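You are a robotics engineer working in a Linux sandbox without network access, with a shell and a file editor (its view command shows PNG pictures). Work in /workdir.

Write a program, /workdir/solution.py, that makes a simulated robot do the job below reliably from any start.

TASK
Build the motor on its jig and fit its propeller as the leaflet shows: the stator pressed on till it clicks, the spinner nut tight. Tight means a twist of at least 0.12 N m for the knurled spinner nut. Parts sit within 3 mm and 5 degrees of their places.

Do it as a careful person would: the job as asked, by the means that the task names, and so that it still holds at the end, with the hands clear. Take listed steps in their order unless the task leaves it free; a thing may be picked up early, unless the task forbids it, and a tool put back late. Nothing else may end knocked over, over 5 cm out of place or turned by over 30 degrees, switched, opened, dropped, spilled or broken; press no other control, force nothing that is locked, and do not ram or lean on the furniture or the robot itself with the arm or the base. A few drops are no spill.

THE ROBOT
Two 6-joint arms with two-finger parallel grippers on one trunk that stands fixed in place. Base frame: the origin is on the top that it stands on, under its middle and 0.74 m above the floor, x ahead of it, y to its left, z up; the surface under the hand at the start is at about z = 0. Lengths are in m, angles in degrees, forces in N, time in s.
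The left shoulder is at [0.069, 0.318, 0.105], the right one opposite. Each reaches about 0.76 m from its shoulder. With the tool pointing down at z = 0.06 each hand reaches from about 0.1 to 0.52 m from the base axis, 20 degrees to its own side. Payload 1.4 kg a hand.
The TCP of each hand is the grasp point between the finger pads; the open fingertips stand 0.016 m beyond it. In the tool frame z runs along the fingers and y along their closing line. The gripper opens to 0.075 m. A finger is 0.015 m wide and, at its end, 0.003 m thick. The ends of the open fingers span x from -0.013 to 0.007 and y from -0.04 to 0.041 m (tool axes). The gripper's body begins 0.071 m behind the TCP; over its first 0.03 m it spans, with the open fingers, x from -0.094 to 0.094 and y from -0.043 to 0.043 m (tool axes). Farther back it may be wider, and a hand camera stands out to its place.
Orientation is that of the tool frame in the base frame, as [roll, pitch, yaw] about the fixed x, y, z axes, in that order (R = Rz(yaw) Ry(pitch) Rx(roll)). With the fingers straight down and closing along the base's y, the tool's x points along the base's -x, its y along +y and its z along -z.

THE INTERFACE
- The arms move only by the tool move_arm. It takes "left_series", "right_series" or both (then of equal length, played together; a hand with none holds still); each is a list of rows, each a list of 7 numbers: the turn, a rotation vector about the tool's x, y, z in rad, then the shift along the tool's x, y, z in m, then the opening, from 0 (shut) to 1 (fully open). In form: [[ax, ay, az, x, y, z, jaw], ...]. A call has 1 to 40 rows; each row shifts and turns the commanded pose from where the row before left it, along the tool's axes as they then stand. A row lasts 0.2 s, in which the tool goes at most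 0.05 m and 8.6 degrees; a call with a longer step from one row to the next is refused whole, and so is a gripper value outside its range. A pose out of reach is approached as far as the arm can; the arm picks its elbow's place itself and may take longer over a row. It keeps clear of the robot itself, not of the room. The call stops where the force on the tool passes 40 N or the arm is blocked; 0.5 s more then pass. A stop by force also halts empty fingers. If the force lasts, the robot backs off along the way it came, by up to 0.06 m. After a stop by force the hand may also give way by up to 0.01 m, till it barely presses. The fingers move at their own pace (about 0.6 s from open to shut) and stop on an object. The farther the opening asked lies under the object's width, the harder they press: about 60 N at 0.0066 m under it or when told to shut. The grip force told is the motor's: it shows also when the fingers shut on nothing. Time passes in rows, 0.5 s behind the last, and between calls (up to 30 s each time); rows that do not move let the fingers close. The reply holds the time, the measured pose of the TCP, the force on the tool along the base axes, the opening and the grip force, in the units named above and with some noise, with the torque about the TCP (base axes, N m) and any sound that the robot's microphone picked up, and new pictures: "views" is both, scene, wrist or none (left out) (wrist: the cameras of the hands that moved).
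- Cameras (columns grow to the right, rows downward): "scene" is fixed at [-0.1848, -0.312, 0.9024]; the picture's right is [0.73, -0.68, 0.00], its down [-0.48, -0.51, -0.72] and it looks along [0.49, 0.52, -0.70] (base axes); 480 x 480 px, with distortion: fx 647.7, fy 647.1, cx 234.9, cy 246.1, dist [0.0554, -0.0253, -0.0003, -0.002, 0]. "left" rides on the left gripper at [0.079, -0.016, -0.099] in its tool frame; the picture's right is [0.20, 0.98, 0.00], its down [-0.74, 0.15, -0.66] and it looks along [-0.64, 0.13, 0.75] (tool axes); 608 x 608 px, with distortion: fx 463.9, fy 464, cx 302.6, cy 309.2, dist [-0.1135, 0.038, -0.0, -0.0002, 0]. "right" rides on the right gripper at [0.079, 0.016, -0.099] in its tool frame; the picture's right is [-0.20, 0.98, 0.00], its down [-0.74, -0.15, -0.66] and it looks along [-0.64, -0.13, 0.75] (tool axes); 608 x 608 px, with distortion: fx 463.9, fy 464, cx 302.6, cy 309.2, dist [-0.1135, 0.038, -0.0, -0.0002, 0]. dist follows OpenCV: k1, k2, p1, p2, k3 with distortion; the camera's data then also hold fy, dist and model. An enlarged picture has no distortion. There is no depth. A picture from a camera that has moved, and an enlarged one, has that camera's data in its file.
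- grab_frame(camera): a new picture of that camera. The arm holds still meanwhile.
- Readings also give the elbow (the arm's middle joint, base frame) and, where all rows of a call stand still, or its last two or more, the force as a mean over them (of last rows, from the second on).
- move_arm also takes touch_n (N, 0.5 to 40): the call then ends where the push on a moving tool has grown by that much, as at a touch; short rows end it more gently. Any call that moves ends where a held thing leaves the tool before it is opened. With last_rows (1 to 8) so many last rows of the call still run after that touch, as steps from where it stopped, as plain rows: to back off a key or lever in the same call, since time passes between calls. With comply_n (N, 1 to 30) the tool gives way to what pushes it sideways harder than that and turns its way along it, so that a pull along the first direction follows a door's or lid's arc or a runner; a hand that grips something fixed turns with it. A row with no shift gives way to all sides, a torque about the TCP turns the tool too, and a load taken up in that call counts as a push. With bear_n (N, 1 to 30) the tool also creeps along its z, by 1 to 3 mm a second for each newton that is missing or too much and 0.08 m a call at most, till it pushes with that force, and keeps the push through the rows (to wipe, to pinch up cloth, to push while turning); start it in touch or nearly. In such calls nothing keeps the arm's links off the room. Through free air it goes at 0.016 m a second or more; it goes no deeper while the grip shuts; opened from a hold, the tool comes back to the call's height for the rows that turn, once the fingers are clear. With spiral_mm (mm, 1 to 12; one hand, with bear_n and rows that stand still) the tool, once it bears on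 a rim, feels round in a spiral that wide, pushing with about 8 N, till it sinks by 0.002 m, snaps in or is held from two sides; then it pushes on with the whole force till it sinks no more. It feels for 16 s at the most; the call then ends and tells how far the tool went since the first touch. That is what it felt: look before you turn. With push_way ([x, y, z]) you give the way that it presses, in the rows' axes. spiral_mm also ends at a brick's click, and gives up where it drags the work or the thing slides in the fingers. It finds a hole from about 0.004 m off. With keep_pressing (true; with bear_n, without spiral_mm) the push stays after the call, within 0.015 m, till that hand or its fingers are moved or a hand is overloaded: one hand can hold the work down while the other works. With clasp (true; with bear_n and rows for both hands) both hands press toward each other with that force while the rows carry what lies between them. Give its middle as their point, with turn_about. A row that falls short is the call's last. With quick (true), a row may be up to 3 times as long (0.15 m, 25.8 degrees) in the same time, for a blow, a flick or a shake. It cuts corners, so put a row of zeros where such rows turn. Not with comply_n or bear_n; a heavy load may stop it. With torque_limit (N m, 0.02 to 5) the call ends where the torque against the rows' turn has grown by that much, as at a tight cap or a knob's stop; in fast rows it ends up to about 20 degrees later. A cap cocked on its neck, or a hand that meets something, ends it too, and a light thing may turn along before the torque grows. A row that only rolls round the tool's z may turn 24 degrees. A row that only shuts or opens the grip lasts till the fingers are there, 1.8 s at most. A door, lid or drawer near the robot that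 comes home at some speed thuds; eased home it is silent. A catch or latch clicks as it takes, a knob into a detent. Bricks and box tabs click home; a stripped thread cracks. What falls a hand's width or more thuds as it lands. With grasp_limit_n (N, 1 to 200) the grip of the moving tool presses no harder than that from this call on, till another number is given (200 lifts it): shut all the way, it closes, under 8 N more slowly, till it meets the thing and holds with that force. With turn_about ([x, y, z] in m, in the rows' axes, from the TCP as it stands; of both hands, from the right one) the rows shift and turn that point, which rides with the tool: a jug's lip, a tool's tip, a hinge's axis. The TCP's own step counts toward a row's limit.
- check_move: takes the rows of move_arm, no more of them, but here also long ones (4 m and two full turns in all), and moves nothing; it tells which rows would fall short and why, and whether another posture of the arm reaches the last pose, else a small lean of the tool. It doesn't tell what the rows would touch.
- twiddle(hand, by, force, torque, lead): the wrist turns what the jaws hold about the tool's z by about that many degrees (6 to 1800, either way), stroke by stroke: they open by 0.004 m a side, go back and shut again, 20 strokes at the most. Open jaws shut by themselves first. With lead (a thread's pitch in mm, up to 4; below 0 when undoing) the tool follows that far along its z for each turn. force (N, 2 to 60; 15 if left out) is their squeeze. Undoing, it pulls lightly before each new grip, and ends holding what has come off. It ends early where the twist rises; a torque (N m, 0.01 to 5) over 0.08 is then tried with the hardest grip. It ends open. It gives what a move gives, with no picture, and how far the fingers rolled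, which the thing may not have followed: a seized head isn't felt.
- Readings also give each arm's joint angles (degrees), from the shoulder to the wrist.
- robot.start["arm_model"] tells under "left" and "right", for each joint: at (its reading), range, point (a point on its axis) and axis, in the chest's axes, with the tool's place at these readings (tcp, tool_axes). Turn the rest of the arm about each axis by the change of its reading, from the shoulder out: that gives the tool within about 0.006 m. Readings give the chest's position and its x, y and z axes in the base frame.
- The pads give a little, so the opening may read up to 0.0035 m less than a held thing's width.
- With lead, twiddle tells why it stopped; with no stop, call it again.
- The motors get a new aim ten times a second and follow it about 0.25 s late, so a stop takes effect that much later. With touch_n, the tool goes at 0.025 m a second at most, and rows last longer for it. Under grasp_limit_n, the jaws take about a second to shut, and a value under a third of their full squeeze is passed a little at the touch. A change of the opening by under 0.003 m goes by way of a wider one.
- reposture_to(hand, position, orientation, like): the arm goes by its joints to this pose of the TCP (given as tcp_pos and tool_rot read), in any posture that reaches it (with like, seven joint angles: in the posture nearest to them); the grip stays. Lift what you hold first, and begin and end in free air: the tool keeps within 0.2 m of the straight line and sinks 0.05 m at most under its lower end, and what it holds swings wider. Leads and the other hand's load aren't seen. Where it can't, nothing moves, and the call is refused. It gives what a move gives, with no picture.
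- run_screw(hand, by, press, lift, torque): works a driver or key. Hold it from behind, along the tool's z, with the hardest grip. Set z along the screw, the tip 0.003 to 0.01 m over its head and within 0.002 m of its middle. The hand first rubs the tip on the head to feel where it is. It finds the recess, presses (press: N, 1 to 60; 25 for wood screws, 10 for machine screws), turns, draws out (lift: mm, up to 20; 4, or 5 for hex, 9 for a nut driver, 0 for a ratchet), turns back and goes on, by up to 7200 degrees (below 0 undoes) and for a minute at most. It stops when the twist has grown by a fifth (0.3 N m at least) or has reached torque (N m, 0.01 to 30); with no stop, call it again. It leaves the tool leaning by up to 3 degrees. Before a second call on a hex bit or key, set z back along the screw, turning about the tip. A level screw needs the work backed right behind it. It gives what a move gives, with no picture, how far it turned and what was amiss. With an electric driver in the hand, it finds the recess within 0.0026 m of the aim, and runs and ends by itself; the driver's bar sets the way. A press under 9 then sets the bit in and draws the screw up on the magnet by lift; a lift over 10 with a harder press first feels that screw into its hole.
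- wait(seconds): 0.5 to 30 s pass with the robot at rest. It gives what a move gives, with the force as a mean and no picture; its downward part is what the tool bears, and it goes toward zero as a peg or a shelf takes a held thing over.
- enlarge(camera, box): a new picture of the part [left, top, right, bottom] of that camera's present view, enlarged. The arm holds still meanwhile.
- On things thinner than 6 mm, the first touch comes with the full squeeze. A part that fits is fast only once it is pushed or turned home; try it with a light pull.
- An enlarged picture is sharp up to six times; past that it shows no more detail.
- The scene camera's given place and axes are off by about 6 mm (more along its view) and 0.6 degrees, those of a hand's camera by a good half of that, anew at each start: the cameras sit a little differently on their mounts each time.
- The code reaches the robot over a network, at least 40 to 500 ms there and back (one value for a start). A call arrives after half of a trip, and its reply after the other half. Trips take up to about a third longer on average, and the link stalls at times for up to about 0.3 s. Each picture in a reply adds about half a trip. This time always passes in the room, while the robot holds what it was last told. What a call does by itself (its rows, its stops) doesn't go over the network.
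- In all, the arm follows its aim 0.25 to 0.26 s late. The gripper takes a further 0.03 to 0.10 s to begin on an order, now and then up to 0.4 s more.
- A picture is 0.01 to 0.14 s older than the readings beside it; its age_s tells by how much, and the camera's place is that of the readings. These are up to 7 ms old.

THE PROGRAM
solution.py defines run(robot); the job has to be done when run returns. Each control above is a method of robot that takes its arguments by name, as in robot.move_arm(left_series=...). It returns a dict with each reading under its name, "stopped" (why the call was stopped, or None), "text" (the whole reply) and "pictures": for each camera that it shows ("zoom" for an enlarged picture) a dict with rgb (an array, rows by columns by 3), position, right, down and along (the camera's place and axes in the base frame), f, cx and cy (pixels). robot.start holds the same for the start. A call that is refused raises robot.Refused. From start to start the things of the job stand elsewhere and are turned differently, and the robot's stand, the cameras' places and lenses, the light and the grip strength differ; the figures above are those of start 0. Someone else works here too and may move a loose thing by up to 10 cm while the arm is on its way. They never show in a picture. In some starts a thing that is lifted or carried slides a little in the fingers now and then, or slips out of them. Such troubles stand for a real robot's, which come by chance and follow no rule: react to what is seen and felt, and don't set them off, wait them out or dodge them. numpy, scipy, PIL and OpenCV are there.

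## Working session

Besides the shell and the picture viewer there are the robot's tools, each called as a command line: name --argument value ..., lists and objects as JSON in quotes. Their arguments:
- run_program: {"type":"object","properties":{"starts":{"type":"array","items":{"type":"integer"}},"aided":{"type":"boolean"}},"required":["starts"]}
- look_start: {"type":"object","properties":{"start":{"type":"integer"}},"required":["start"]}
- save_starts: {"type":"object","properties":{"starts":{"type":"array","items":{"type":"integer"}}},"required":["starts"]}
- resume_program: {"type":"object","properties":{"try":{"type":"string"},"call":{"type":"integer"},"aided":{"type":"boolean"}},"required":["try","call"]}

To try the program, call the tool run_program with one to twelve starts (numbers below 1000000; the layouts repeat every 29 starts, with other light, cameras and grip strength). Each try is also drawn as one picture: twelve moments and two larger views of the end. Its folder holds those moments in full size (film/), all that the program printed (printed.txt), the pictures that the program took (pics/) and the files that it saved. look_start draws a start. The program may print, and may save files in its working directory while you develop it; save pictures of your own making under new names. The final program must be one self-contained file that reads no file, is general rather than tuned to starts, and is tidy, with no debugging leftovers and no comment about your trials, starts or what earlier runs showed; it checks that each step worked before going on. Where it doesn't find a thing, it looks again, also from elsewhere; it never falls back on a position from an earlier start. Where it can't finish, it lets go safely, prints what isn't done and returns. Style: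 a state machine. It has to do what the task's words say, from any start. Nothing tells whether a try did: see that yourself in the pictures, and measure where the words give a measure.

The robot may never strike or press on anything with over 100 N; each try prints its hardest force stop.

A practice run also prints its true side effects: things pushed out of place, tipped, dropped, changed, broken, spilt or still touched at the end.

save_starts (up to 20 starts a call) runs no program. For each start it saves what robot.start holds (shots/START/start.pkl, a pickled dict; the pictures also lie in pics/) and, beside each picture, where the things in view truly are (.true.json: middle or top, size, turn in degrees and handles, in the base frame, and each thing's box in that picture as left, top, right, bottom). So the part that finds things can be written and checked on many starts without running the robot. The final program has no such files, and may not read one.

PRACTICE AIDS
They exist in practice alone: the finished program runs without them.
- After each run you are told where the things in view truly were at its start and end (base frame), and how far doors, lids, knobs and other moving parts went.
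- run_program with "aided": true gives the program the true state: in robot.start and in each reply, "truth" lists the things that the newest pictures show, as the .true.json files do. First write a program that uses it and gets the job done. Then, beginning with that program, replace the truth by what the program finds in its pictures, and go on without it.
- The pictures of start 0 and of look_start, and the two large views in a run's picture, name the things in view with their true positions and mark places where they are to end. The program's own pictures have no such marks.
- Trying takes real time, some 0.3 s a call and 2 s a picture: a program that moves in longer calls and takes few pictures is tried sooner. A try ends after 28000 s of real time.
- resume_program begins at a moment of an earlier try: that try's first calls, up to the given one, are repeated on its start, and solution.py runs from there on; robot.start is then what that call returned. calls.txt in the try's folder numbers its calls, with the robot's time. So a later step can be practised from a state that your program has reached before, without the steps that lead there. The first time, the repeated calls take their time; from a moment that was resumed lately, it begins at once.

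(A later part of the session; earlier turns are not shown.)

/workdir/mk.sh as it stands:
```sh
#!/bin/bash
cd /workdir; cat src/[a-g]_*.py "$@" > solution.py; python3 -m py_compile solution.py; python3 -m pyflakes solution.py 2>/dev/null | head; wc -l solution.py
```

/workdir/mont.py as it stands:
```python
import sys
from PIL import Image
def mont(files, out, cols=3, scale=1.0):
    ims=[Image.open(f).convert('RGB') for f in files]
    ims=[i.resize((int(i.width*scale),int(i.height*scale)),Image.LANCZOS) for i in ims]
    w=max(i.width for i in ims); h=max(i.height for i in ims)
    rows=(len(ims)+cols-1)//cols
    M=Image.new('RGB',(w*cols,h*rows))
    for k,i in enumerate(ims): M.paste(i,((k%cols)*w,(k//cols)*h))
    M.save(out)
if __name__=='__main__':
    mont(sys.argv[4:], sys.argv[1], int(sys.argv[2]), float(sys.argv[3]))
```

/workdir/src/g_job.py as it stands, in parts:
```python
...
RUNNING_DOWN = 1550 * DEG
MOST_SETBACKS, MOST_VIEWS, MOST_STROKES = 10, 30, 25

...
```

View /workdir/runs/044_start133/film.png

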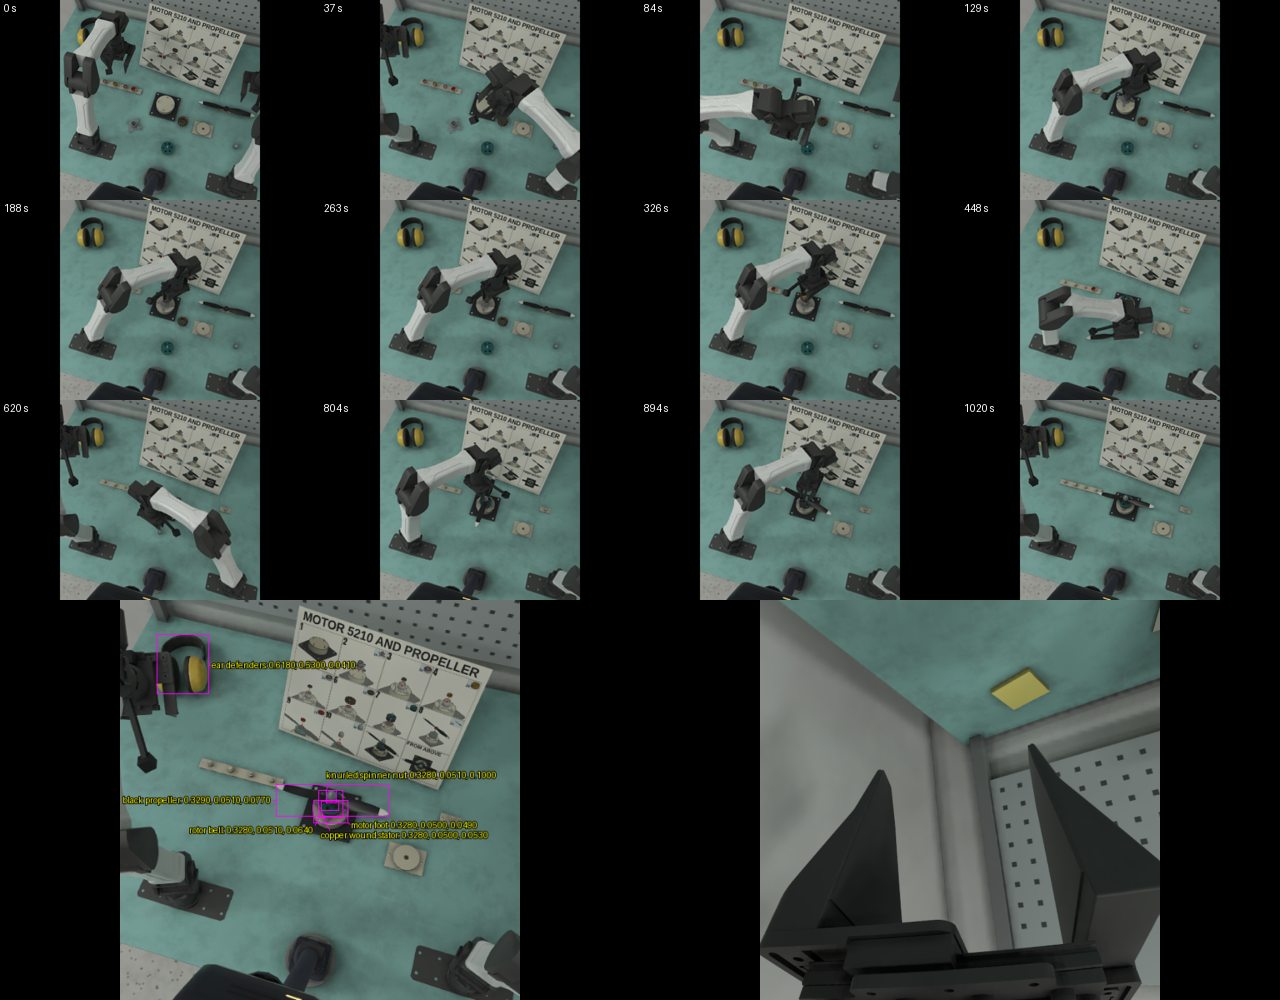

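```bash
cd /workdir; grep -E "==|nut turned|TRUTH|comes off|REL spinner" runs/044_start132/out.txt | awk '$1>750' | grep -v "== TIGHTEN" | cut -c1-170 | head -90
```

```text
 755.2 == FIT spinner nut
 763.0 REL spinner nut [  2.6  -1.9 105.9] [-0.3  1. ] yaw 41.1 hold [-0.1 -0.1 21.8] [1.4 0.7] lag [ 0.3 -0.1 -0.3] F [0.1, 1.2, 2.0]
 768.8 REL spinner nut [-1.9  1.4 94.7] [0.2 0.4] yaw 41.1 hold [-0.2 -0.1 22. ] [1.3 0.7] lag [-1.   2.  -2.4] F [2.9, 4.3, 0.9]
 773.5 REL spinner nut [-0.1 -0.1 92. ] [-0.   0.1] yaw 41.1 hold [-0.2 -0.1 22. ] [1.3 0.5] lag [-1.4  1.9  2.8] F [2.5, 3.9, 3.9]
 783.1 REL spinner nut [-0.2  0.3 92. ] [-1.1  1.4] yaw 26.8 hold [-0.2 -0.1 21.7] [2.2 0.8] lag [-0.2 -0.2  0.3] F [3.2, 2.2, 3.1]
 789.2    comes off False
 792.1 == CHECK spinner nut
 796.6 == SCREW spinner nut
 821.2    nut turned 209.4 False total 195
 821.2 == SCREW spinner nut
 842.5    nut turned 209.7 False total 404
 842.5 == SCREW spinner nut
 863.3    nut turned 209.4 False total 614
 863.3 == SCREW spinner nut
 883.9    nut turned 209.7 False total 823
 883.9 == SCREW spinner nut
 913.1    nut turned 209.2 False total 1033
 913.1 == SCREW spinner nut
 936.7    nut turned 209.4 False total 1242
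 936.7 == SCREW spinner nut
 952.4    nut turned 128.1 False total 1451
 952.4 == SCREW spinner nut
 952.4 == BRACE spinner nut
 983.4    nut turned 78.7 False total 1579
1007.9    nut turned 28.1 False total 1579
1051.8    nut turned 25.9 False total 1579
1061.3    nut turned 25.3 False total 1579
1077.9    nut turned 25.1 False total 1579
1094.4    nut turned 25.2 False total 1579
1103.9    nut turned 25.1 False total 1579
1113.3    nut turned 25.4 False total 1579
1122.9    nut turned 25.3 False total 1579
1132.6    nut turned 25.3 False total 1579
1142.1    nut turned 25.4 False total 1579
1161.2    nut turned 25.7 False total 1579
1177.5    nut turned 25.4 False total 1579
1187.1    nut turned 25.4 False total 1579
1196.3    nut turned 25.3 False total 1579
1205.8    nut turned 25.6 False total 1579
1215.5    nut turned 25.5 False total 1579
1225.0    nut turned 25.1 False total 1579
1241.5    nut turned 24.9 False total 1579
1258.4    nut turned 25.4 False total 1579
1267.9    nut turned 25.4 False total 1579
1277.4    nut turned 25.6 False total 1579
1293.8    nut turned 24.9 False total 1579
1303.2    nut turned 24.8 False total 1579
1312.9    nut turned 25.4 False total 1579
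1322.4    nut turned 25.1 False total 1579
1333.9    nut turned 22.3 True total 1579
1344.9    nut turned 1.1 True total 1579
1344.9 == ALIGN spinner nut
1380.1    nut turned 122.8 False total 1579
1384.5 == FINISH spinner nut
```

```bash
cd /workdir; awk '$1>100 && $1<175' runs/044_start133/out.txt | grep -v -E "about|route" | cut -c1-200 | head -70
```

```text
 112.0    #16 motor foot [200.4 158.3  -0.3] tilt [0.1 0.1] yaw 76.2 sup 0.94 moved [-0.2  0.2  1. ]
 112.0    grasp by left direct True roll -20 lean 3 skew 3 slope 0 strip 
 112.0 == GRASP motor foot
 118.4    #17 motor foot [200.4 157.6   0. ] tilt [0.1 0.1] yaw 76.3 sup 0.94 moved [-0.  -0.7  0.3]
 120.3    #18 motor foot [200.1 157.2  -0.1] tilt [-0.1  0.1] yaw 76.3 sup 0.94 moved [-0.2 -0.5 -0.1]
 122.3    #19 motor foot [200.1 157.3  -0.1] tilt [0.  0.1] yaw 76.4 sup 0.92 moved [-0.   0.1 -0.1]
 124.4    closed [-0.1 -0.3 31.1] w 23.5 51.6
 125.7    #20 motor foot [198.7 158.5  11.7] tilt [ 0.5 -0.4] yaw 76.3 sup 0.93 moved [-0.   0.1 -0. ]
 125.7 == FIT motor foot
 130.8    #21 motor foot [328.4  50.9  55.5] tilt [0.2 0.1] yaw 89.7 sup 0.9 moved [-0.  0. -0.]
 130.8    #22 jig [328.6  50.    0.4] tilt [-0.1  0.1] yaw -0.4 sup 0.85 moved [ 0.5 -0.5  0.3]
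 130.8 REL motor foot [-0.   0.9 55.1] [0.3 0. ] yaw 0.1 hold [ 0.1  0.  31.2] [-2.8 -0. ] lag [ 0.4  0.5 -1.6] F [0.8, -1.8, 1.8]
 136.0    #23 motor foot [330.1  48.4  47.7] tilt [-0.4  0.2] yaw 89.6 sup 0.89 moved [-0.  0.  0.]
 136.0    #24 jig [328.1  49.1   0.3] tilt [-0.2  0.1] yaw -0.6 sup 0.87 moved [-0.4 -0.8 -0.1]
 136.0 REL motor foot [ 2.2 -0.8 47.4] [-0.2  0.1] yaw 0.2 hold [ 0.1  0.  31.1] [-2.8 -0. ] lag [ 1.6 -1.1  1.2] F [-0.1, -0.1, 1.0]
 140.5    #25 motor foot [325.3  50.3  35.1] tilt [10.  -5.6] yaw 90.0 sup 0.4 moved [-2.   1.2 -0.5]
 140.5    #26 motor foot [325.5  51.2  38.4] tilt [ 0.6 -0.7] yaw 88.9 sup 0.4 moved [-1.8  2.2  2.7]
 140.5    #27 motor foot [335.6  38.   38.5] tilt [-27.7  37.1] yaw 73.8 sup 0.33 moved [-0.5  0.3 -4.6]
 140.5    #28 motor foot [322.8  50.4  38.3] tilt [9.4 0.3] yaw 87.0 sup 0.39 moved [-11.4  10.1  -1.5]
 140.5    #29 motor foot [327.3  48.3  40.3] tilt [-13.2  15.4] yaw 86.6 sup 0.36 moved [-4.5  5.   2.9]
 140.5    #30 motor foot [328.6  47.1  40.3] tilt [-5.7  6.6] yaw 88.7 sup 0.38 moved [-1.   1.   4.1]
 140.5    #31 motor foot [330.5  42.4  31.8] tilt [-0.5 12. ] yaw 89.0 sup 0.37 moved [ 5.5 -9.5 -4. ]
 140.5    #32 motor foot [331.   42.8  33.4] tilt [-1.  10.4] yaw 87.8 sup 0.37 moved [  8.4 -12.2  -3.4]
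 140.5    #33 motor foot [322.2  51.1  37.5] tilt [11.1 -0.9] yaw 86.1 sup 0.35 moved [ 1.9 -6.9 -1.3]
 140.5    #34 motor foot [322.6  48.9  36. ] tilt [11.6  0.8] yaw 78.2 sup 0.33 moved [  4.5 -11.9  -5.8]
 140.5 !! TROUBLE FIT the motor foot is not to be seen between the fingers 
 140.5 == RECOVER motor foot
 148.7 == CHECK motor foot
 151.3    #35 jig [327.8  48.6   0.3] tilt [0.1 0. ] yaw -0.7 sup 0.86 moved [-0.4 -0.5  0. ]
 151.3    #36 motor foot [327.4  49.1  35.9] tilt [-0.1  0.1] yaw -0.6 sup 0.83 moved [-0.4  0.5  0.5]
 151.3    #37 motor foot [327.3  49.4  36.2] tilt [ 0.1 -0.1] yaw 6.9 sup 0.55 moved [-0.6  0.8 -4.1]
 151.3    #38 motor foot [326.5  50.4  42.3] tilt [0.  1.6] yaw -1.3 sup 0.4 moved [-1.4  1.8 -3. ]
 151.3 == FIND bearing
 151.3 == INSPECT bearing
 151.3    grasp by left direct True roll 99 lean 0 skew 0 slope 0 strip 1.6216933991777218
 156.2    #40 bearing [366.2 262.9  13.1] tilt [-0.1 -0.5] yaw 0.0 sup 0.95 moved [-0.7 -0.1  1.7]
 156.2    grasp by left direct True roll 96 lean 0 skew 1 slope 0 strip 1.5574641258571944
 156.2 == GRASP bearing
 164.5    #41 bearing [365.6 262.3  11.7] tilt [ 0.4 -1. ] yaw 0.0 sup 0.97 moved [-0.7 -0.5 -1.4]
 166.3    #42 bearing [365.7 262.1  11.7] tilt [ 0.4 -1. ] yaw 0.0 sup 0.97 moved [ 0.2 -0.2  0. ]
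 168.0    #43 bearing [365.5 261.1  11.4] tilt [ 0.2 -0.9] yaw 0.0 sup 0.97 moved [-0.2 -1.  -0.3]
 170.1    closed [ 1.2 -0.4 18.1] w 17.9 51.4
 171.4    #44 bearing [361.7 260.8  24.1] tilt [ 1.8 -1.2] yaw -0.1 sup 0.94 moved [-0.   0.6  0.4]
 171.4 == FIT bearing
```

```bash
cd /workdir; grep -E "#[0-9]+ spinner|TRUTH|nut turned" runs/044_start132/out.txt | awk '$1>790 && $1<1110' | cut -c1-140 | head -70; python3 mont.py m.png 3 0.8 runs/044_start133/s02{3,5,6}.jpg
```

```text
 796.6    #241 spinner nut [328.  -50.3  91.6] tilt [-1.8 -0.8] yaw -0.3 sup 0.8 moved [-0.1 -0.1  4.8]
 796.6    #242 spinner nut [327.7 -50.6  92.3] tilt [-2.  -0.8] yaw -0.3 sup 0.84 moved [-0.5 -0.4  0.5]
 803.3    #243 spinner nut [326.2 -49.1  92. ] tilt [ 0.3 -0.8] yaw -0.3 sup 0.88 moved [-1.4  1.5 -0.3]
 805.3    #244 spinner nut [326.6 -49.2  92.7] tilt [ 0.4 -1.1] yaw 0.0 sup 0.88 moved [ 0.4 -0.   0.6]
 808.5    #245 spinner nut [326.3 -49.   92.2] tilt [ 0.3 -1. ] yaw 0.0 sup 0.89 moved [-0.3  0.2 -0.5]
 821.2    nut turned 209.4 False total 195
 829.8    #246 spinner nut [325.7 -48.1  91.9] tilt [ 0.1 -0.9] yaw 0.0 sup 0.87 moved [-0.6  0.9 -0.3]
 842.5    nut turned 209.7 False total 404
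 850.3    #247 spinner nut [325.8 -47.9  91.3] tilt [ 0.2 -0.6] yaw 0.0 sup 0.89 moved [ 0.2  0.2 -0.6]
 863.3    nut turned 209.4 False total 614
 871.2    #248 spinner nut [325.5 -47.7  91.1] tilt [-0.2 -0.8] yaw -0.0 sup 0.88 moved [-0.3  0.2 -0.2]
 883.9    nut turned 209.7 False total 823
 895.9    #249 spinner nut [326.6 -49.2  90.9] tilt [ 0.4 -0.9] yaw 0.0 sup 0.89 moved [ 1.  -1.5 -0.2]
 900.2    #250 spinner nut [326.6 -48.8  91.2] tilt [ 0.5 -1. ] yaw 0.0 sup 0.89 moved [0.1 0.4 0.3]
 913.1    nut turned 209.2 False total 1033
 924.0    #251 spinner nut [326.8 -49.1  90.7] tilt [ 0.4 -1.1] yaw 0.0 sup 0.88 moved [ 0.2 -0.3 -0.5]
 936.7    nut turned 209.4 False total 1242
 942.8    #252 spinner nut [326.2 -47.5  90. ] tilt [-0.1 -0.7] yaw -0.0 sup 0.89 moved [-0.6  1.6 -0.7]
 952.4    nut turned 128.1 False total 1451
 957.0    #255 spinner nut [327.4 -49.8  90.5] tilt [-2.4 -0.9] yaw -0.2 sup 0.86 moved [-0.3 -0.4  0.9]
 963.9    #256 spinner nut [327.  -49.3  90.3] tilt [-1.4 -1.2] yaw -0.2 sup 0.9 moved [-0.4  0.5 -0.2]
 966.0    #257 spinner nut [326.4 -49.8  89.8] tilt [-1.1 -1. ] yaw -0.0 sup 0.89 moved [-0.6 -0.5 -0.5]
 974.1    #258 spinner nut [327.2 -49.8  89.9] tilt [-0.9 -0.9] yaw -0.0 sup 0.86 moved [ 0.8 -0.   0.1]
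 983.4    nut turned 78.7 False total 1579
 987.3    #261 spinner nut [327.5 -49.6  91.2] tilt [-0.8 -0.5] yaw -0.3 sup 0.87 moved [-0.5 -0.5  1.2]
 991.4    #262 spinner nut [327.7 -50.2  90.4] tilt [-1.8 -1.1] yaw -0.3 sup 0.86 moved [ 0.2 -0.6 -0.8]
 993.7    #263 spinner nut [327.9 -51.1  89.5] tilt [-0.4 -0.4] yaw -0.0 sup 0.85 moved [ 0.2 -0.9 -0.9]
 998.5    #264 spinner nut [327.9 -51.1  90.4] tilt [-1.6 -1.1] yaw -0.0 sup 0.87 moved [-0.   0.   0.9]
1007.9    nut turned 28.1 False total 1579
1011.1    #267 spinner nut [327.7 -50.4  91.2] tilt [-2.2 -1. ] yaw -0.4 sup 0.86 moved [-0.6 -0.5  2.3]
1038.5    #273 spinner nut [326.6 -55.5  86.8] tilt [-1.8 -0.1] yaw -0.4 sup 0.86 moved [-1.1 -5.  -4.4]
1040.7    #274 spinner nut [326.2 -56.2  86.3] tilt [-0.4  0.4] yaw 0.0 sup 0.87 moved [-0.4 -0.7 -0.8]
1043.3    #275 spinner nut [326.5 -56.2  85.9] tilt [-0.3 -0.2] yaw -0.0 sup 0.88 moved [ 0.3 -0.1 -1.1]
1051.8    nut turned 25.9 False total 1579
1053.5    #276 spinner nut [325.9 -56.3  86.2] tilt [-0.7 -0.1] yaw -0.0 sup 0.85 moved [-0.7 -0.1 -0.8]
1061.3    nut turned 25.3 False total 1579
1069.2    #277 spinner nut [326.8 -57.2  86. ] tilt [-0.6 -0.1] yaw -0.0 sup 0.82 moved [ 0.9 -1.  -1.1]
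1077.9    nut turned 25.1 False total 1579
1085.8    #278 spinner nut [327.  -57.8  86. ] tilt [-0.2  0.3] yaw 0.0 sup 0.86 moved [ 0.1 -0.7 -1. ]
1094.4    nut turned 25.2 False total 1579
1096.0    #279 spinner nut [325.3 -56.2  85.7] tilt [-0.  -0.4] yaw 0.0 sup 0.88 moved [-1.8  1.6 -1.4]
1103.9    nut turned 25.1 False total 1579
1105.5    #280 spinner nut [325.6 -55.9  85.8] tilt [-0.9  0.3] yaw 0.0 sup 0.88 moved [ 0.1  0.2 -1.2]
```

View /workdir/m.png

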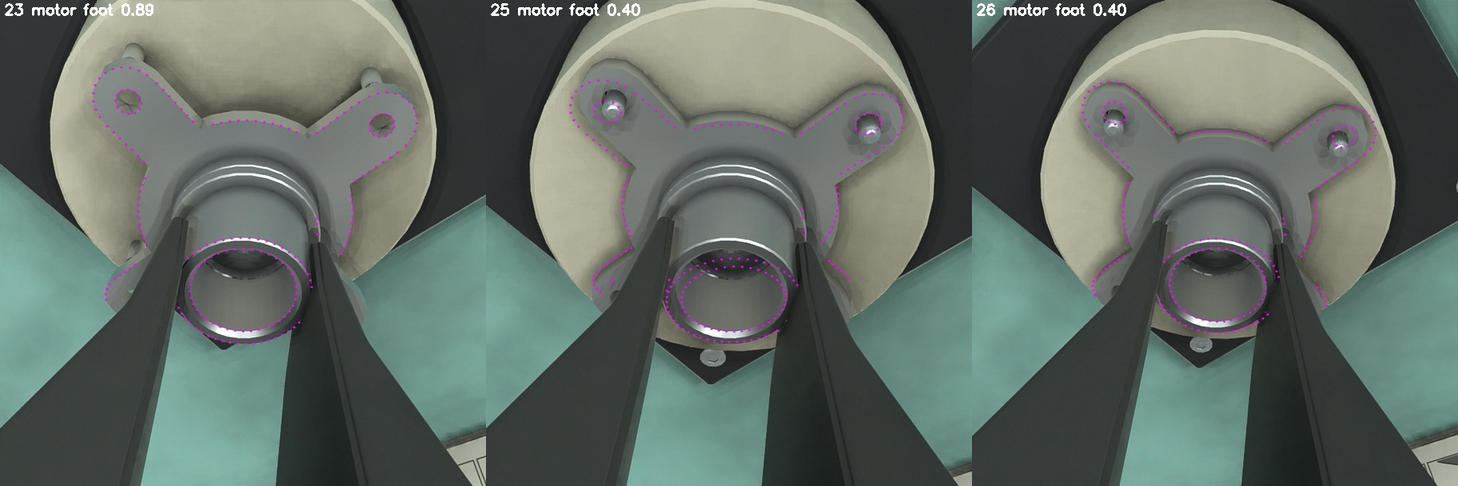

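```bash
cd /workdir; sed -i 's/MOST_STROKES = 10, 30, 25/MOST_STROKES = 10, 30, 45/' src/g_job.py; for r in runs/03[0-9]_* runs/04[0-9]_*; do [ -f $r/out.txt ] || continue; n=$(grep -c -E "TROUBLE.*(held thing left|no longer between)" $r/out.txt); if [ $n -gt 0 ]; then echo "$r: $(grep -A1 -E "TROUBLE.*(held thing left|no longer between)" $r/out.txt | sed -E 's/the (left|right) arm was stopped: stopped in //; s/\((left|right) hand\): the held thing left the tool; the commanded pose is now the measured one//; s/!! TROUBLE//; s/== RECOVER//' | grep -v '^--' | tr -s ' \n' ' ' | cut -c1-200) => $(tail -1 $r/printed.txt | cut -c1-50)"; fi; done
```

```text
runs/032_start42: 1151.0 TIGHTEN row 7 1151.0 spinner nut 2500.6 BRACE row 4 2500.6 == FINISH spinner nut  => Not done: tighten the nut, set the propeller squar
runs/032_start45: 1017.9 TIGHTEN row 5 1017.9 spinner nut  => Not done: tighten the nut, set the propeller squar
runs/032_start46:  507.7 RELAY row 1 507.7 propeller 1425.1 TIGHTEN row 4 1425.1 spinner nut  => Not done: tighten the nut, set the propeller squar
runs/032_start66:  986.6 BRACE row 4 986.6 spinner nut 2430.6 BRACE row 3 2430.6 spinner nut  => Not done: tighten the nut, set the propeller squar
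runs/033_start74:  327.9 RELAY row 4 327.9 bearing 407.1 RELAY row 7 407.1 stator  => The motor is built and its nut is tight.
runs/035_start23:  513.8 RELAY row 11 513.8 bearing  => Not done: fit the bearing, fit the stator, fit the
runs/037_start53:  173.7 FIT row 14 173.7 motor foot  => The motor is built and its nut is tight.
runs/037_start56:  638.5 RELAY row 1 638.5 spinner nut  => Not done: fit the spinner nut, tighten the nut, se
runs/038_start12:  330.6 RELAY row 1 330.6 spinner nut  => Not done: fit the spinner nut, tighten the nut, se
runs/038_start50:  264.2 FIT row 26 264.2 spinner nut  => Not done: fit the spinner nut, tighten the nut, se
runs/039_start50:  473.9 FINISH row 1 473.9 == FINISH spinner nut  => Not done: fit the spinner nut, tighten the nut, se
runs/040_start102:  641.1 FIT row 18 641.1 red washer  => The motor is built and its nut is tight.
runs/042_start86:  500.7 FIT row 9 500.7 rotor bell  => The motor is built and its nut is tight.
runs/043_start97:  466.4 RELAY row 1 466.4 bearing  => The motor is built and its nut is tight.
runs/044_start116:  581.4 FIT row 18 581.4 red washer  => The motor is built and its nut is tight.
runs/044_start131:  394.4 FIT row 11 394.4 stator  => The motor is built and its nut is tight.
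runs/044_start133:  616.9 RELAY row 1 616.9 spinner nut  => The motor is built and its nut is tight.
runs/044_start135:  173.8 FIT row 12 173.8 motor foot  => The motor is built and its nut is tight.
```

```bash
cd /workdir; show(){ echo "--- $1"; n=$(grep -n -m1 -E "TROUBLE.*held thing left" runs/$1/out.txt | cut -d: -f1); sed -n "$((n-5)),$((n+40))p" runs/$1/out.txt | grep -E "==|closed|route|#[0-9]+ (motor foot|stator|red washer|rotor bell|spinner nut|bearing)" | grep -v -E "sup 0\.[0-4]" | cut -c1-130 | head -$2; }; show 044_start116 22; show 044_start131 20; show 044_start135 26; show 042_start86 18; show 044_start133 18
```

```text
--- 044_start116
 574.6    closed [ 0.3  0.5 17.8] w 20.5 59.8
 576.2    #169 red washer [369.5 446.7  22.6] tilt [3.1 0. ] yaw 0.1 sup 0.99 moved [-0.2 -0.7  0.1]
 576.2 == FIT red washer
 576.2    route left 2 stops to [335.3 293.6 123.2] crowd 0.0 slack 5.0
 581.4 == RECOVER red washer
 585.6 == CHECK red washer
 585.6    route left 0 stops to [321.1 298.3 166.5] crowd 0.0 slack 2.9
 589.0    #171 rotor bell [333.8 291.6  36.2] tilt [-0.2 -0. ] yaw -30.1 sup 0.73 moved [-0.8 -0.   0.3]
 589.0    route left 0 stops to [321.  287.6 166.4] crowd 0.0 slack 3.5
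 596.1    #176 rotor bell [332.8 293.6  36.2] tilt [-0.1 -0.2] yaw -29.9 sup 0.7 moved [-0.1  0.1  0.3]
 596.1 == RECOVER red washer
 602.8 == FIND red washer
 602.8    route left 0 stops to [364.4 253.9 258.4] crowd 0.0 slack 3.2
 607.4 == FIND red washer
 607.4 == INSPECT red washer
 607.4    route left 0 stops to [369.9 399.5 120.8] crowd 0.0 slack 3.3
 615.9    #182 red washer [382.6 390.2  -0.8] tilt [-0.1 -0. ] yaw -0.0 sup 0.96 moved [-1.2  0.7  2.6]
 615.9 == GRASP red washer
 615.9    route left 0 stops to [382.6 390.2  36.2] crowd 0.0 slack 8.8
 621.8    #183 red washer [382.5 390.2  -0.3] tilt [-0.2 -0.4] yaw -0.0 sup 0.97 moved [-0.1 -0.   0.5]
 624.6    #184 red washer [382.6 389.5  -0.3] tilt [-0.  -0.4] yaw 0.0 sup 0.97 moved [ 0.1 -0.7  0. ]
 628.6    #185 red washer [382.7 389.   -0.6] tilt [-0.1 -0.4] yaw -0.0 sup 0.97 moved [ 0.1 -0.5 -0.3]
--- 044_start131
 389.6    closed [-0.3  0.4 20.3] w 44.0 60.2
 391.1    #100 stator [222.2 546.1  11.2] tilt [ 1.5 -0.4] yaw 119.1 sup 0.87 moved [-0.5 -0.2  0.2]
 391.1 == FIT stator
 391.1    route left 2 stops to [284.8 198.   96.6] crowd 0.0 slack 10.7
 394.4 == RECOVER stator
 398.0 == CHECK stator
 398.0    route left 0 stops to [283.5 199.8 125.6] crowd 0.0 slack 6.2
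 402.3    route left 0 stops to [282.2 196.4 126.3] crowd 0.0 slack 7.8
 407.9 == RECOVER stator
 412.7 == FIND stator
 412.7    route left 0 stops to [238.6 400.5 168.5] crowd 0.0 slack 3.3
 416.2 == FIND stator
 416.2 == INSPECT stator
 416.2    route left 0 stops to [258.3 518.7 113.6] crowd 0.0 slack 4.8
 420.5    #113 stator [269.8 513.7   0.7] tilt [ 0.4 -1.2] yaw 22.6 sup 0.89 moved [-2.6 -1.3  1.1]
 420.5 == GRASP stator
 420.5    route left 0 stops to [269.8 513.6  46.7] crowd 0.0 slack 11.3
 425.3    #114 stator [269.4 513.7   0.9] tilt [ 0.7 -1.3] yaw 22.6 sup 0.86 moved [-0.4  0.   0.3]
 427.6    #115 stator [269.6 513.3   0.7] tilt [ 0.7 -1.3] yaw 22.4 sup 0.88 moved [ 0.2 -0.4 -0.2]
 433.5    #116 stator [270.5 512.6   0.6] tilt [ 0.6 -1.3] yaw 22.2 sup 0.91 moved [ 1.  -0.7 -0.1]
--- 044_start135
 168.0    closed [ 1.1  0.2 30.6] w 23.5 58.7
 169.7    #23 motor foot [424.1 480.6  11.8] tilt [ 0.5 -0.3] yaw 18.5 sup 0.92 moved [0.  0.2 0.2]
 169.7 == FIT motor foot
 169.7    route left 2 stops to [279.9 247.2  87.1] crowd 0.0 slack 7.6
 173.8 == RECOVER motor foot
 178.1 == CHECK motor foot
 178.1    route left 0 stops to [278.  249.6 115.7] crowd 0.0 slack 8.5
 181.9    route left 0 stops to [277.  246.4 115.8] crowd 0.0 slack 11.4
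 188.2 == RECOVER motor foot
 193.9 == FIND motor foot
 193.9    route left 0 stops to [357.  253.9 253.8] crowd 0.0 slack 3.2
 198.8 == FIND motor foot
 198.8 == INSPECT motor foot
 198.8    route left 0 stops to [383.7 418.4 120.5] crowd 0.0 slack 3.6
 210.0    #34 motor foot [393.4 409.5   0.3] tilt [-0.2 -0.8] yaw 63.3 sup 0.93 moved [-0.6  0.2  1. ]
 210.0 == GRASP motor foot
 210.0    route left 0 stops to [393.3 409.3  60.3] crowd 0.0 slack 7.6
 218.5 == RECOVER motor foot
 225.3 == FIND motor foot
 225.3 == INSPECT motor foot
 225.3    route left 0 stops to [380.  405.1 122.6] crowd 0.0 slack 4.4
 228.3 == FIND motor foot
 228.3 == INSPECT motor foot
--- 042_start86
 496.4    closed [ 3.3  1.8 33.3] w 52.3 55.7
 497.8    #140 rotor bell [440.7  20.9  18.4] tilt [ 0.4 -1.4] yaw 57.6 sup 0.81 moved [0.  0.7 0.1]
 497.8 == FIT rotor bell
 497.8    route right 2 stops to [339.6 -56.1 110.1] crowd 0.0 slack 11.2
 500.7 == RECOVER rotor bell
 504.7 == CHECK rotor bell
 504.7    route right 0 stops to [331.3 -58.6 118.3] crowd 0.0 slack 7.8
 507.5    route right 0 stops to [337.9 -65.7 118.1] crowd 0.0 slack 10.2
 514.1 == RECOVER rotor bell
 520.0 == FIND rotor bell
 520.0    route right 0 stops to [ 242.7 -130.4  231.9] crowd 0.0 slack 3.2
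 523.2 == FIND rotor bell
 523.2 == INSPECT rotor bell
 523.2    route right 0 stops to [430.   14.5 130.5] crowd 0.0 slack 5.3
 529.3    #157 rotor bell [463.4  26.8   0.4] tilt [-13.4  -3.4] yaw -1.8 sup 0.81 moved [-0.1 -0.   0.3]
 529.3 == GRASP rotor bell
 529.3    route right 0 stops to [454.9  24.7  90.2] crowd 0.0 slack 7.0
 533.6    #158 rotor bell [462.   29.5   0.9] tilt [-13.8  -3.5] yaw -1.6 sup 0.83 moved [-1.3  2.7  0.5]
--- 044_start133
 601.0    route right 2 stops to [100.2  61.4  96.4] crowd 0.0 slack 4.3
 611.1    #229 spinner nut [99.9 61.4 75.6] tilt [-0.6  0.9] yaw -178.3 sup 0.88 moved [ 0.   0.2 -0.6]
 611.1    route right 0 stops to [200.7  40.5  96.9] crowd 0.0 slack 4.0
 613.9    #230 spinner nut [199.3  41.2  73.3] tilt [-0.2 -0.5] yaw 145.5 sup 0.91 moved [-0.1 -0.1  0.3]
 616.9 == RECOVER spinner nut
 620.3 == FIND spinner nut
 620.3    route right 0 stops to [121.  -67.3 231.7] crowd 0.0 slack 3.2
 623.2 == FIND spinner nut
 623.2 == INSPECT spinner nut
 623.2    route right 0 stops to [ 306.7 -388.3  290. ] crowd 0.0 slack 2.9
 628.0    route left 0 stops to [197.4  52.5 124.7] crowd 0.0 slack 3.7
 632.0    #233 spinner nut [202.8  37.8   1.5] tilt [-0.   0.3] yaw -0.0 sup 0.76 moved [-0.4  0.7  1.4]
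 632.0 == GRASP spinner nut
 632.0    route left 0 stops to [202.8  37.9  59.5] crowd 0.0 slack 11.4
 636.8    #234 spinner nut [201.1  34.8   1.5] tilt [0.2 1.3] yaw -0.0 sup 0.84 moved [-1.7 -3.  -0. ]
 639.5    #235 spinner nut [200.9  34.6   1.6] tilt [0.1 1.4] yaw -0.0 sup 0.88 moved [-0.2 -0.3  0. ]
 641.8    #236 spinner nut [200.4  34.6   1.7] tilt [0.3 1.3] yaw -0.0 sup 0.88 moved [-0.5 -0.   0.1]
 643.8    closed [-0.6  0.5 21.4] w 20.6 52.7
```

```bash
cd /workdir; ./mk.sh xg.py
```

```text
2640 solution.py
```

run_program --starts '[136,110,111,112,113,114,115,137]'

```text
start 136: the program ran to its end; ended at 998 s after 721 calls; force stops 0; side effects: none; picture: runs/045_start136/film.png
truly, at the start (base frame, m): motor foot middle [0.233, 0.526, 0.014], turned 146.0 degrees; ball bearing middle [0.368, 0.563, 0.017], turned -90.0 degrees; ball bearing middle [0.371, 0.475, 0.008], turned -87.0 degrees; brass spacer middle [0.368, 0.511, 0.018], turned -90.0 degrees; rotor bell middle [0.448, 0.215, 0.027], turned 156.0 degrees; black propeller middle [0.388, -0.02, 0.019], turned -90.0 degrees; red washer middle [0.368, 0.407, 0.017], turned -90.0 degrees; copper wound stator middle [0.193, 0.245, 0.007], turned 132.0 degrees; knurled spinner nut middle [0.566, -0.041, 0.013], turned -104.0 degrees; sticky notes middle [0.658, -0.22, 0.005], turned -78.0 degrees; ear defenders middle [0.618, 0.73, 0.041], turned -70.0 degrees
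truly, at the end (base frame, m): motor foot middle [0.328, 0.25, 0.049], turned 0.0 degrees; rotor bell middle [0.328, 0.251, 0.064], turned -116.0 degrees; black propeller middle [0.328, 0.25, 0.077], turned 91.0 degrees; red washer middle [0.328, 0.25, 0.084], turned -91.0 degrees; copper wound stator middle [0.328, 0.25, 0.053], turned -153.0 degrees; knurled spinner nut middle [0.328, 0.251, 0.1], turned -105.0 degrees; leaflet middle [0.616, 0.289, 0.133], turned -92.0 degrees
GRASP: the spinner nut is not to be seen where it should be
The motor is built and its nut is tight.

start 110: the program ran to its end; ended at 1015 s after 652 calls; force stops 0; side effects: none; picture: runs/045_start110/film.png
truly, at the start (base frame, m): motor foot middle [0.28, 0.515, 0.014], turned -160.0 degrees; ball bearing middle [0.368, 0.613, 0.017], turned -90.0 degrees; ball bearing middle [0.365, 0.521, 0.013], turned -96.0 degrees; brass spacer middle [0.368, 0.561, 0.018], turned -90.0 degrees; rotor bell middle [0.251, 0.225, 0.027], turned -131.0 degrees; black propeller middle [0.388, 0.03, 0.019], turned -90.0 degrees; red washer middle [0.368, 0.457, 0.017], turned -90.0 degrees; copper wound stator middle [0.447, 0.458, 0.007], turned -124.0 degrees; knurled spinner nut middle [0.184, 0.178, 0.013], turned 87.0 degrees; sticky notes middle [0.658, -0.17, 0.005], turned -78.0 degrees; ear defenders middle [0.618, 0.78, 0.041], turned -70.0 degrees
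truly, at the end (base frame, m): motor foot middle [0.328, 0.3, 0.049], turned 180.0 degrees; rotor bell middle [0.328, 0.301, 0.064], turned -38.0 degrees; black propeller middle [0.328, 0.3, 0.077], turned 91.0 degrees; red washer middle [0.328, 0.3, 0.084], turned -89.0 degrees; copper wound stator middle [0.328, 0.3, 0.053], turned -128.0 degrees; knurled spinner nut middle [0.328, 0.301, 0.1], turned -114.0 degrees
GRASP: the motor foot is not to be seen where it should be
The motor is built and its nut is tight.

start 111: the program ran to its end; ended at 1224 s after 788 calls; force stops 0; side effects: none; picture: runs/045_start111/film.png
truly, at the start (base frame, m): motor foot middle [0.239, 0.393, 0.014], turned -88.0 degrees; ball bearing middle [0.368, 0.363, 0.017], turned -90.0 degrees; ball bearing middle [0.368, 0.259, 0.017], turned -90.0 degrees; brass spacer middle [0.371, 0.327, 0.013], turned -89.0 degrees; rotor bell middle [0.22, -0.129, 0.028], turned 48.0 degrees; black propeller middle [0.388, -0.22, 0.019], turned -90.0 degrees; red washer middle [0.371, 0.221, 0.012], turned -84.0 degrees; copper wound stator middle [0.213, 0.033, 0.007], turned -56.0 degrees; knurled spinner nut middle [0.214, -0.347, 0.013], turned -172.0 degrees; ear defenders middle [0.618, 0.53, 0.041], turned -70.0 degrees; leaflet middle [0.526, 0.011, 0.133], turned -93.0 degrees; sticky notes middle [0.658, -0.42, 0.005], turned -78.0 degrees
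truly, at the end (base frame, m): motor foot middle [0.328, 0.05, 0.049], turned 90.0 degrees; rotor bell middle [0.328, 0.051, 0.064], turned -29.0 degrees; black propeller middle [0.329, 0.051, 0.077], turned 90.0 degrees; red washer middle [0.329, 0.051, 0.084], turned 104.0 degrees; copper wound stator middle [0.328, 0.05, 0.053], turned -40.0 degrees; knurled spinner nut middle [0.328, 0.051, 0.1], turned -10.0 degrees; ear defenders middle [0.618, 0.53, 0.041], turned -70.0 degrees
GRASP: the motor foot is not to be seen where it should be
The motor is built and its nut is tight.

start 112: the program ran to its end; ended at 959 s after 645 calls; force stops 0; side effects: none; picture: runs/045_start112/film.png
truly, at the start (base frame, m): motor foot middle [0.495, 0.491, 0.014], turned 69.0 degrees; ball bearing middle [0.368, 0.563, 0.017], turned -90.0 degrees; ball bearing middle [0.364, 0.447, 0.013], turned -87.0 degrees; brass spacer middle [0.372, 0.495, 0.013], turned -92.0 degrees; rotor bell middle [0.242, 0.203, 0.027], turned -27.0 degrees; black propeller middle [0.388, -0.02, 0.019], turned -90.0 degrees; red washer middle [0.368, 0.407, 0.017], turned -90.0 degrees; copper wound stator middle [0.181, 0.487, 0.007], turned 78.0 degrees; knurled spinner nut middle [0.427, 0.046, 0.013], turned 4.0 degrees; sticky notes middle [0.658, -0.22, 0.005], turned -78.0 degrees; ear defenders middle [0.618, 0.73, 0.041], turned -70.0 degrees
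truly, at the end (base frame, m): motor foot middle [0.328, 0.25, 0.049], turned 0.0 degrees; rotor bell middle [0.328, 0.251, 0.064], turned 130.0 degrees; black propeller middle [0.329, 0.251, 0.077], turned 92.0 degrees; red washer middle [0.328, 0.251, 0.084], turned -88.0 degrees; copper wound stator middle [0.328, 0.25, 0.053], turned 7.0 degrees; knurled spinner nut middle [0.329, 0.252, 0.1], turned -130.0 degrees
The motor is built and its nut is tight.

start 113: the program ran to its end; ended at 1066 s after 709 calls; force stops 0; side effects: none; picture: runs/045_start113/film.png
truly, at the start (base frame, m): motor foot middle [0.216, 0.378, 0.014], turned -68.0 degrees; ball bearing middle [0.368, 0.463, 0.017], turned -90.0 degrees; ball bearing middle [0.371, 0.372, 0.012], turned -86.0 degrees; brass spacer middle [0.368, 0.411, 0.018], turned -90.0 degrees; rotor bell middle [0.439, 0.069, 0.027], turned -179.0 degrees; black propeller middle [0.388, -0.12, 0.019], turned -90.0 degrees; red washer middle [0.368, 0.307, 0.017], turned -90.0 degrees; knurled spinner nut middle [0.277, 0.058, 0.013], turned -113.0 degrees; sticky notes middle [0.658, -0.32, 0.005], turned -78.0 degrees; leaflet middle [0.629, 0.059, 0.133], turned -82.0 degrees; ear defenders middle [0.618, 0.63, 0.041], turned -70.0 degrees
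truly, at the end (base frame, m): motor foot middle [0.328, 0.15, 0.049], turned 180.0 degrees; rotor bell middle [0.328, 0.151, 0.064], turned 122.0 degrees; black propeller middle [0.327, 0.151, 0.077], turned -89.0 degrees; red washer middle [0.327, 0.151, 0.084], turned -91.0 degrees; copper wound stator middle [0.328, 0.15, 0.053], turned 155.0 degrees; knurled spinner nut middle [0.328, 0.151, 0.1], turned -102.0 degrees
The motor is built and its nut is tight.

start 114: the program ran to its end; ended at 980 s after 736 calls; force stops 0; side effects: none; picture: runs/045_start114/film.png
truly, at the start (base frame, m): motor foot middle [0.171, 0.229, 0.014], turned 55.0 degrees; ball bearing middle [0.369, 0.347, 0.008], turned -95.0 degrees; ball bearing middle [0.368, 0.259, 0.017], turned -90.0 degrees; brass spacer middle [0.37, 0.295, 0.014], turned -88.0 degrees; rotor bell middle [0.205, -0.008, 0.027], turned -57.0 degrees; black propeller middle [0.388, -0.22, 0.019], turned -90.0 degrees; red washer middle [0.368, 0.207, 0.017], turned -90.0 degrees; copper wound stator middle [0.358, -0.044, 0.007], turned 64.0 degrees; knurled spinner nut middle [0.443, -0.249, 0.013], turned 5.0 degrees; ear defenders middle [0.618, 0.53, 0.041], turned -70.0 degrees; sticky notes middle [0.658, -0.42, 0.005], turned -78.0 degrees; leaflet middle [0.581, 0.017, 0.133], turned -75.0 degrees
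truly, at the end (base frame, m): motor foot middle [0.328, 0.05, 0.049], turned 90.0 degrees; rotor bell middle [0.328, 0.051, 0.064], turned 22.0 degrees; black propeller middle [0.329, 0.051, 0.077], turned -89.0 degrees; red washer middle [0.329, 0.052, 0.084], turned -170.0 degrees; copper wound stator middle [0.328, 0.05, 0.053], turned 70.0 degrees; knurled spinner nut middle [0.329, 0.051, 0.1], turned -174.0 degrees; ear defenders middle [0.618, 0.53, 0.041], turned -70.0 degrees
The motor is built and its nut is tight.

start 115: the program ran to its end; ended at 1256 s after 834 calls; force stops 0; side effects: none; picture: runs/045_start115/film.png
truly, at the start (base frame, m): motor foot middle [0.155, 0.023, 0.014], turned -38.0 degrees; ball bearing middle [0.368, 0.263, 0.017], turned -90.0 degrees; ball bearing middle [0.371, 0.171, 0.013], turned -83.0 degrees; brass spacer middle [0.368, 0.211, 0.018], turned -90.0 degrees; rotor bell middle [0.424, 0.027, 0.027], turned 119.0 degrees; black propeller middle [0.388, -0.32, 0.019], turned -90.0 degrees; red washer middle [0.366, 0.12, 0.012], turned -102.0 degrees; copper wound stator middle [0.262, 0.132, 0.007], turned 32.0 degrees; knurled spinner nut middle [0.328, -0.187, 0.013], turned 168.0 degrees; ear defenders middle [0.618, 0.43, 0.041], turned -70.0 degrees; leaflet middle [0.63, -0.048, 0.133], turned -97.0 degrees
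truly, at the end (base frame, m): motor foot middle [0.328, -0.05, 0.049], turned -90.0 degrees; rotor bell middle [0.328, -0.05, 0.064], turned 168.0 degrees; black propeller middle [0.328, -0.049, 0.077], turned -89.0 degrees; red washer middle [0.328, -0.049, 0.084], turned -61.0 degrees; copper wound stator middle [0.328, -0.05, 0.053], turned 10.0 degrees; knurled spinner nut middle [0.328, -0.05, 0.1], turned -174.0 degrees; ear defenders middle [0.618, 0.43, 0.041], turned -70.0 degrees
The motor is built and its nut is tight.

start 137: the program ran to its end; ended at 1764 s after 1022 calls; force stops 0; side effects: none; picture: runs/045_start137/film.png
truly, at the start (base frame, m): motor foot middle [0.153, 0.096, 0.014], turned -56.0 degrees; ball bearing middle [0.365, 0.246, 0.008], turned -93.0 degrees; ball bearing middle [0.368, 0.159, 0.017], turned -90.0 degrees; brass spacer middle [0.368, 0.211, 0.018], turned -90.0 degrees; rotor bell middle [0.412, -0.052, 0.027], turned -51.0 degrees; black propeller middle [0.388, -0.32, 0.019], turned -90.0 degrees; red washer middle [0.368, 0.107, 0.017], turned -90.0 degrees; copper wound stator middle [0.174, -0.123, 0.007], turned 14.0 degrees; knurled spinner nut middle [0.126, -0.223, 0.013], turned 143.0 degrees; ear defenders middle [0.618, 0.43, 0.041], turned -70.0 degrees; leaflet middle [0.621, -0.009, 0.133], turned -89.0 degrees; sticky notes middle [0.658, -0.52, 0.005], turned -78.0 degrees
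truly, at the end (base frame, m): motor foot middle [0.328, -0.05, 0.049], turned -90.0 degrees; rotor bell middle [0.328, -0.05, 0.064], turned -137.0 degrees; black propeller middle [0.328, -0.05, 0.077], turned -89.0 degrees; red washer middle [0.328, -0.05, 0.084], turned -37.0 degrees; copper wound stator middle [0.328, -0.05, 0.053], turned -3.0 degrees; knurled spinner nut middle [0.328, -0.05, 0.1], turned -104.0 degrees
GRASP: the motor foot is not to be seen where it should be
The motor is built and its nut is tight.
```

```bash
cd /workdir; grep -H -E "TROUBLE|MISSED|NEARBLADE" runs/045_*/out.txt | cut -c1-160; for r in runs/045_*; do echo $r relay $(grep -c "== RELAY" $r/out.txt) tighten $(grep -c "== TIGHTEN" $r/out.txt) screw $(grep -c "== SCREW" $r/out.txt) find $(grep -c "== FIND" $r/out.txt) crowd $(grep "route" $r/out.txt | awk '{for(i=1;i<=NF;i++) if($i=="crowd") print $(i+1)}' | sort -n | tail -1) $(tail -1 $r/out.txt); done; grep -E "==" runs/045_start137/out.txt | awk '{printf "%s %s %s | ", $1,$3,$NF}' | cut -c1-3500
```

```text
runs/045_start110/out.txt: 122.2 !! TROUBLE GRASP the motor foot is not to be seen where it should be 
runs/045_start111/out.txt: 128.1 !! TROUBLE GRASP the motor foot is not to be seen where it should be 
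runs/045_start136/out.txt: 572.6 !! TROUBLE GRASP the spinner nut is not to be seen where it should be 
runs/045_start137/out.txt: 134.8 !! TROUBLE GRASP the motor foot is not to be seen where it should be 
runs/045_start137/out.txt: 936.8    NEARBLADE left 6.6 at [ 142.1 -221.6   89.6]
runs/045_start137/out.txt: 938.5    NEARBLADE left 8.6 at [ 140.8 -223.2   65.6]
runs/045_start137/out.txt: 939.7    NEARBLADE left 6.1 at [ 136.3 -222.4   43.3]
runs/045_start137/out.txt: 942.8    NEARBLADE left 3.1 at [ 135.2 -219.2   30.7]
runs/045_start137/out.txt: 944.0    NEARBLADE left 5.7 at [ 136.  -223.1   40.2]
runs/045_start137/out.txt: 946.1    NEARBLADE left 0.7 at [ 139.2 -220.2   35.9]
runs/045_start137/out.txt: 951.0    NEARBLADE left 7.0 at [ 135.2 -220.7   16.7]
runs/045_start137/out.txt: 955.7    NEARBLADE left 3.7 at [ 136.  -222.3   32.2]
runs/045_start137/out.txt: 957.6    NEARBLADE left 1.9 at [ 135.6 -220.    33.2]
runs/045_start110 relay 0 tighten 3 screw 8 find 11 crowd 0.06 1015.1 END cpu 121 rss 593
runs/045_start111 relay 2 tighten 3 screw 8 find 11 crowd 0.01 1223.8 END cpu 138 rss 582
runs/045_start112 relay 0 tighten 3 screw 8 find 9 crowd 0.0 958.7 END cpu 114 rss 596
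runs/045_start113 relay 1 tighten 3 screw 8 find 9 crowd 0.01 1065.8 END cpu 110 rss 583
runs/045_start114 relay 2 tighten 5 screw 8 find 9 crowd 0.08 979.7 END cpu 123 rss 597
runs/045_start115 relay 5 tighten 3 screw 9 find 9 crowd 0.0 1255.5 END cpu 127 rss 597
runs/045_start136 relay 1 tighten 3 screw 8 find 12 crowd 0.02 997.6 END cpu 123 rss 593
runs/045_start137 relay 5 tighten 18 screw 8 find 11 crowd 0.44 1763.6 END cpu 148 rss 593
0.0 WAKE foot | 21.0 SCOUT foot | 29.4 SCOUT foot | 34.1 SCOUT foot | 34.1 GAUGE foot | 83.8 SURVEY foot | 104.7 SURVEY foot | 114.8 SURVEY foot | 114.8 FIND foot | 114.8 INSPECT foot | 125.6 GRASP foot | 134.8 RECOVER foot | 141.9 FIND foot | 141.9 INSPECT foot | 146.5 FIND foot | 146.5 INSPECT foot | 159.4 GRASP foot | 188.5 FIT foot | 217.5 CHECK foot | 220.9 FIND bearing | 220.9 INSPECT bearing | 231.8 GRASP bearing | 253.4 RELAY bearing | 274.0 INSPECT bearing | 286.8 GRASP bearing | 303.9 FIT bearing | 329.4 CHECK bearing | 332.3 FIND spacer | 332.3 INSPECT spacer | 343.5 GRASP spacer | 362.9 RELAY spacer | 384.0 INSPECT spacer | 397.2 GRASP spacer | 415.1 FIT spacer | 440.4 CHECK spacer | 443.0 FIND bearing | 443.0 INSPECT bearing | 453.9 GRASP bearing | 487.5 RELAY bearing | 510.4 INSPECT bearing | 523.4 GRASP bearing | 548.9 FIT bearing | 573.8 CHECK bearing | 576.5 FIND stator | 576.5 INSPECT stator | 581.9 GRASP stator | 600.5 FIT stator | 639.5 CHECK stator | 642.2 FIND bell | 642.2 INSPECT bell | 647.6 GRASP bell | 673.8 FIT bell | 712.4 CHECK bell | 715.0 FIND propeller | 715.0 INSPECT propeller | 723.0 GRASP propeller | 750.8 FIT propeller | 786.7 CHECK propeller | 789.2 FIND washer | 789.2 INSPECT washer | 802.7 GRASP washer | 825.6 RELAY washer | 847.8 INSPECT washer | 861.0 GRASP washer | 877.6 FIT washer | 910.1 CHECK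 washer | 912.8 FIND nut | 912.8 INSPECT nut | 921.0 GRASP nut | 957.6 RELAY nut | 980.6 INSPECT nut | 994.1 GRASP nut | 1014.1 FIT nut | 1059.0 CHECK nut | 1063.9 SCREW nut | 1096.3 SCREW nut | 1123.7 SCREW nut | 1149.7 SCREW nut | 1176.5 SCREW nut | 1203.4 SCREW nut | 1232.9 SCREW nut | 1258.8 SCREW nut | 1258.8 BRACE nut | 1362.0 TIGHTEN nut | 1386.7 TIGHTEN nut | 1398.7 TIGHTEN nut | 1413.8 TIGHTEN nut | 1427.8 TIGHTEN nut | 1444.4 TIGHTEN nut | 1460.7 TIGHTEN nut | 1477.1 TIGHTEN nut | 1492.3 TIGHTEN nut | 1515.6 TIGHTEN nut | 1527.2 TIGHTEN nut | 1548.3 TIGHTEN nut | 1568.0 TIGHTEN nut | 1591.7 TIGHTEN nut | 1611.7 TIGHTEN nut | 1631.6 TIGHTEN nut | 1654.8 TIGHTEN nut | 1674.3 TIGHTEN nut | 1698.2 ALIGN nut | 1749.6 FINISH nut | 
```

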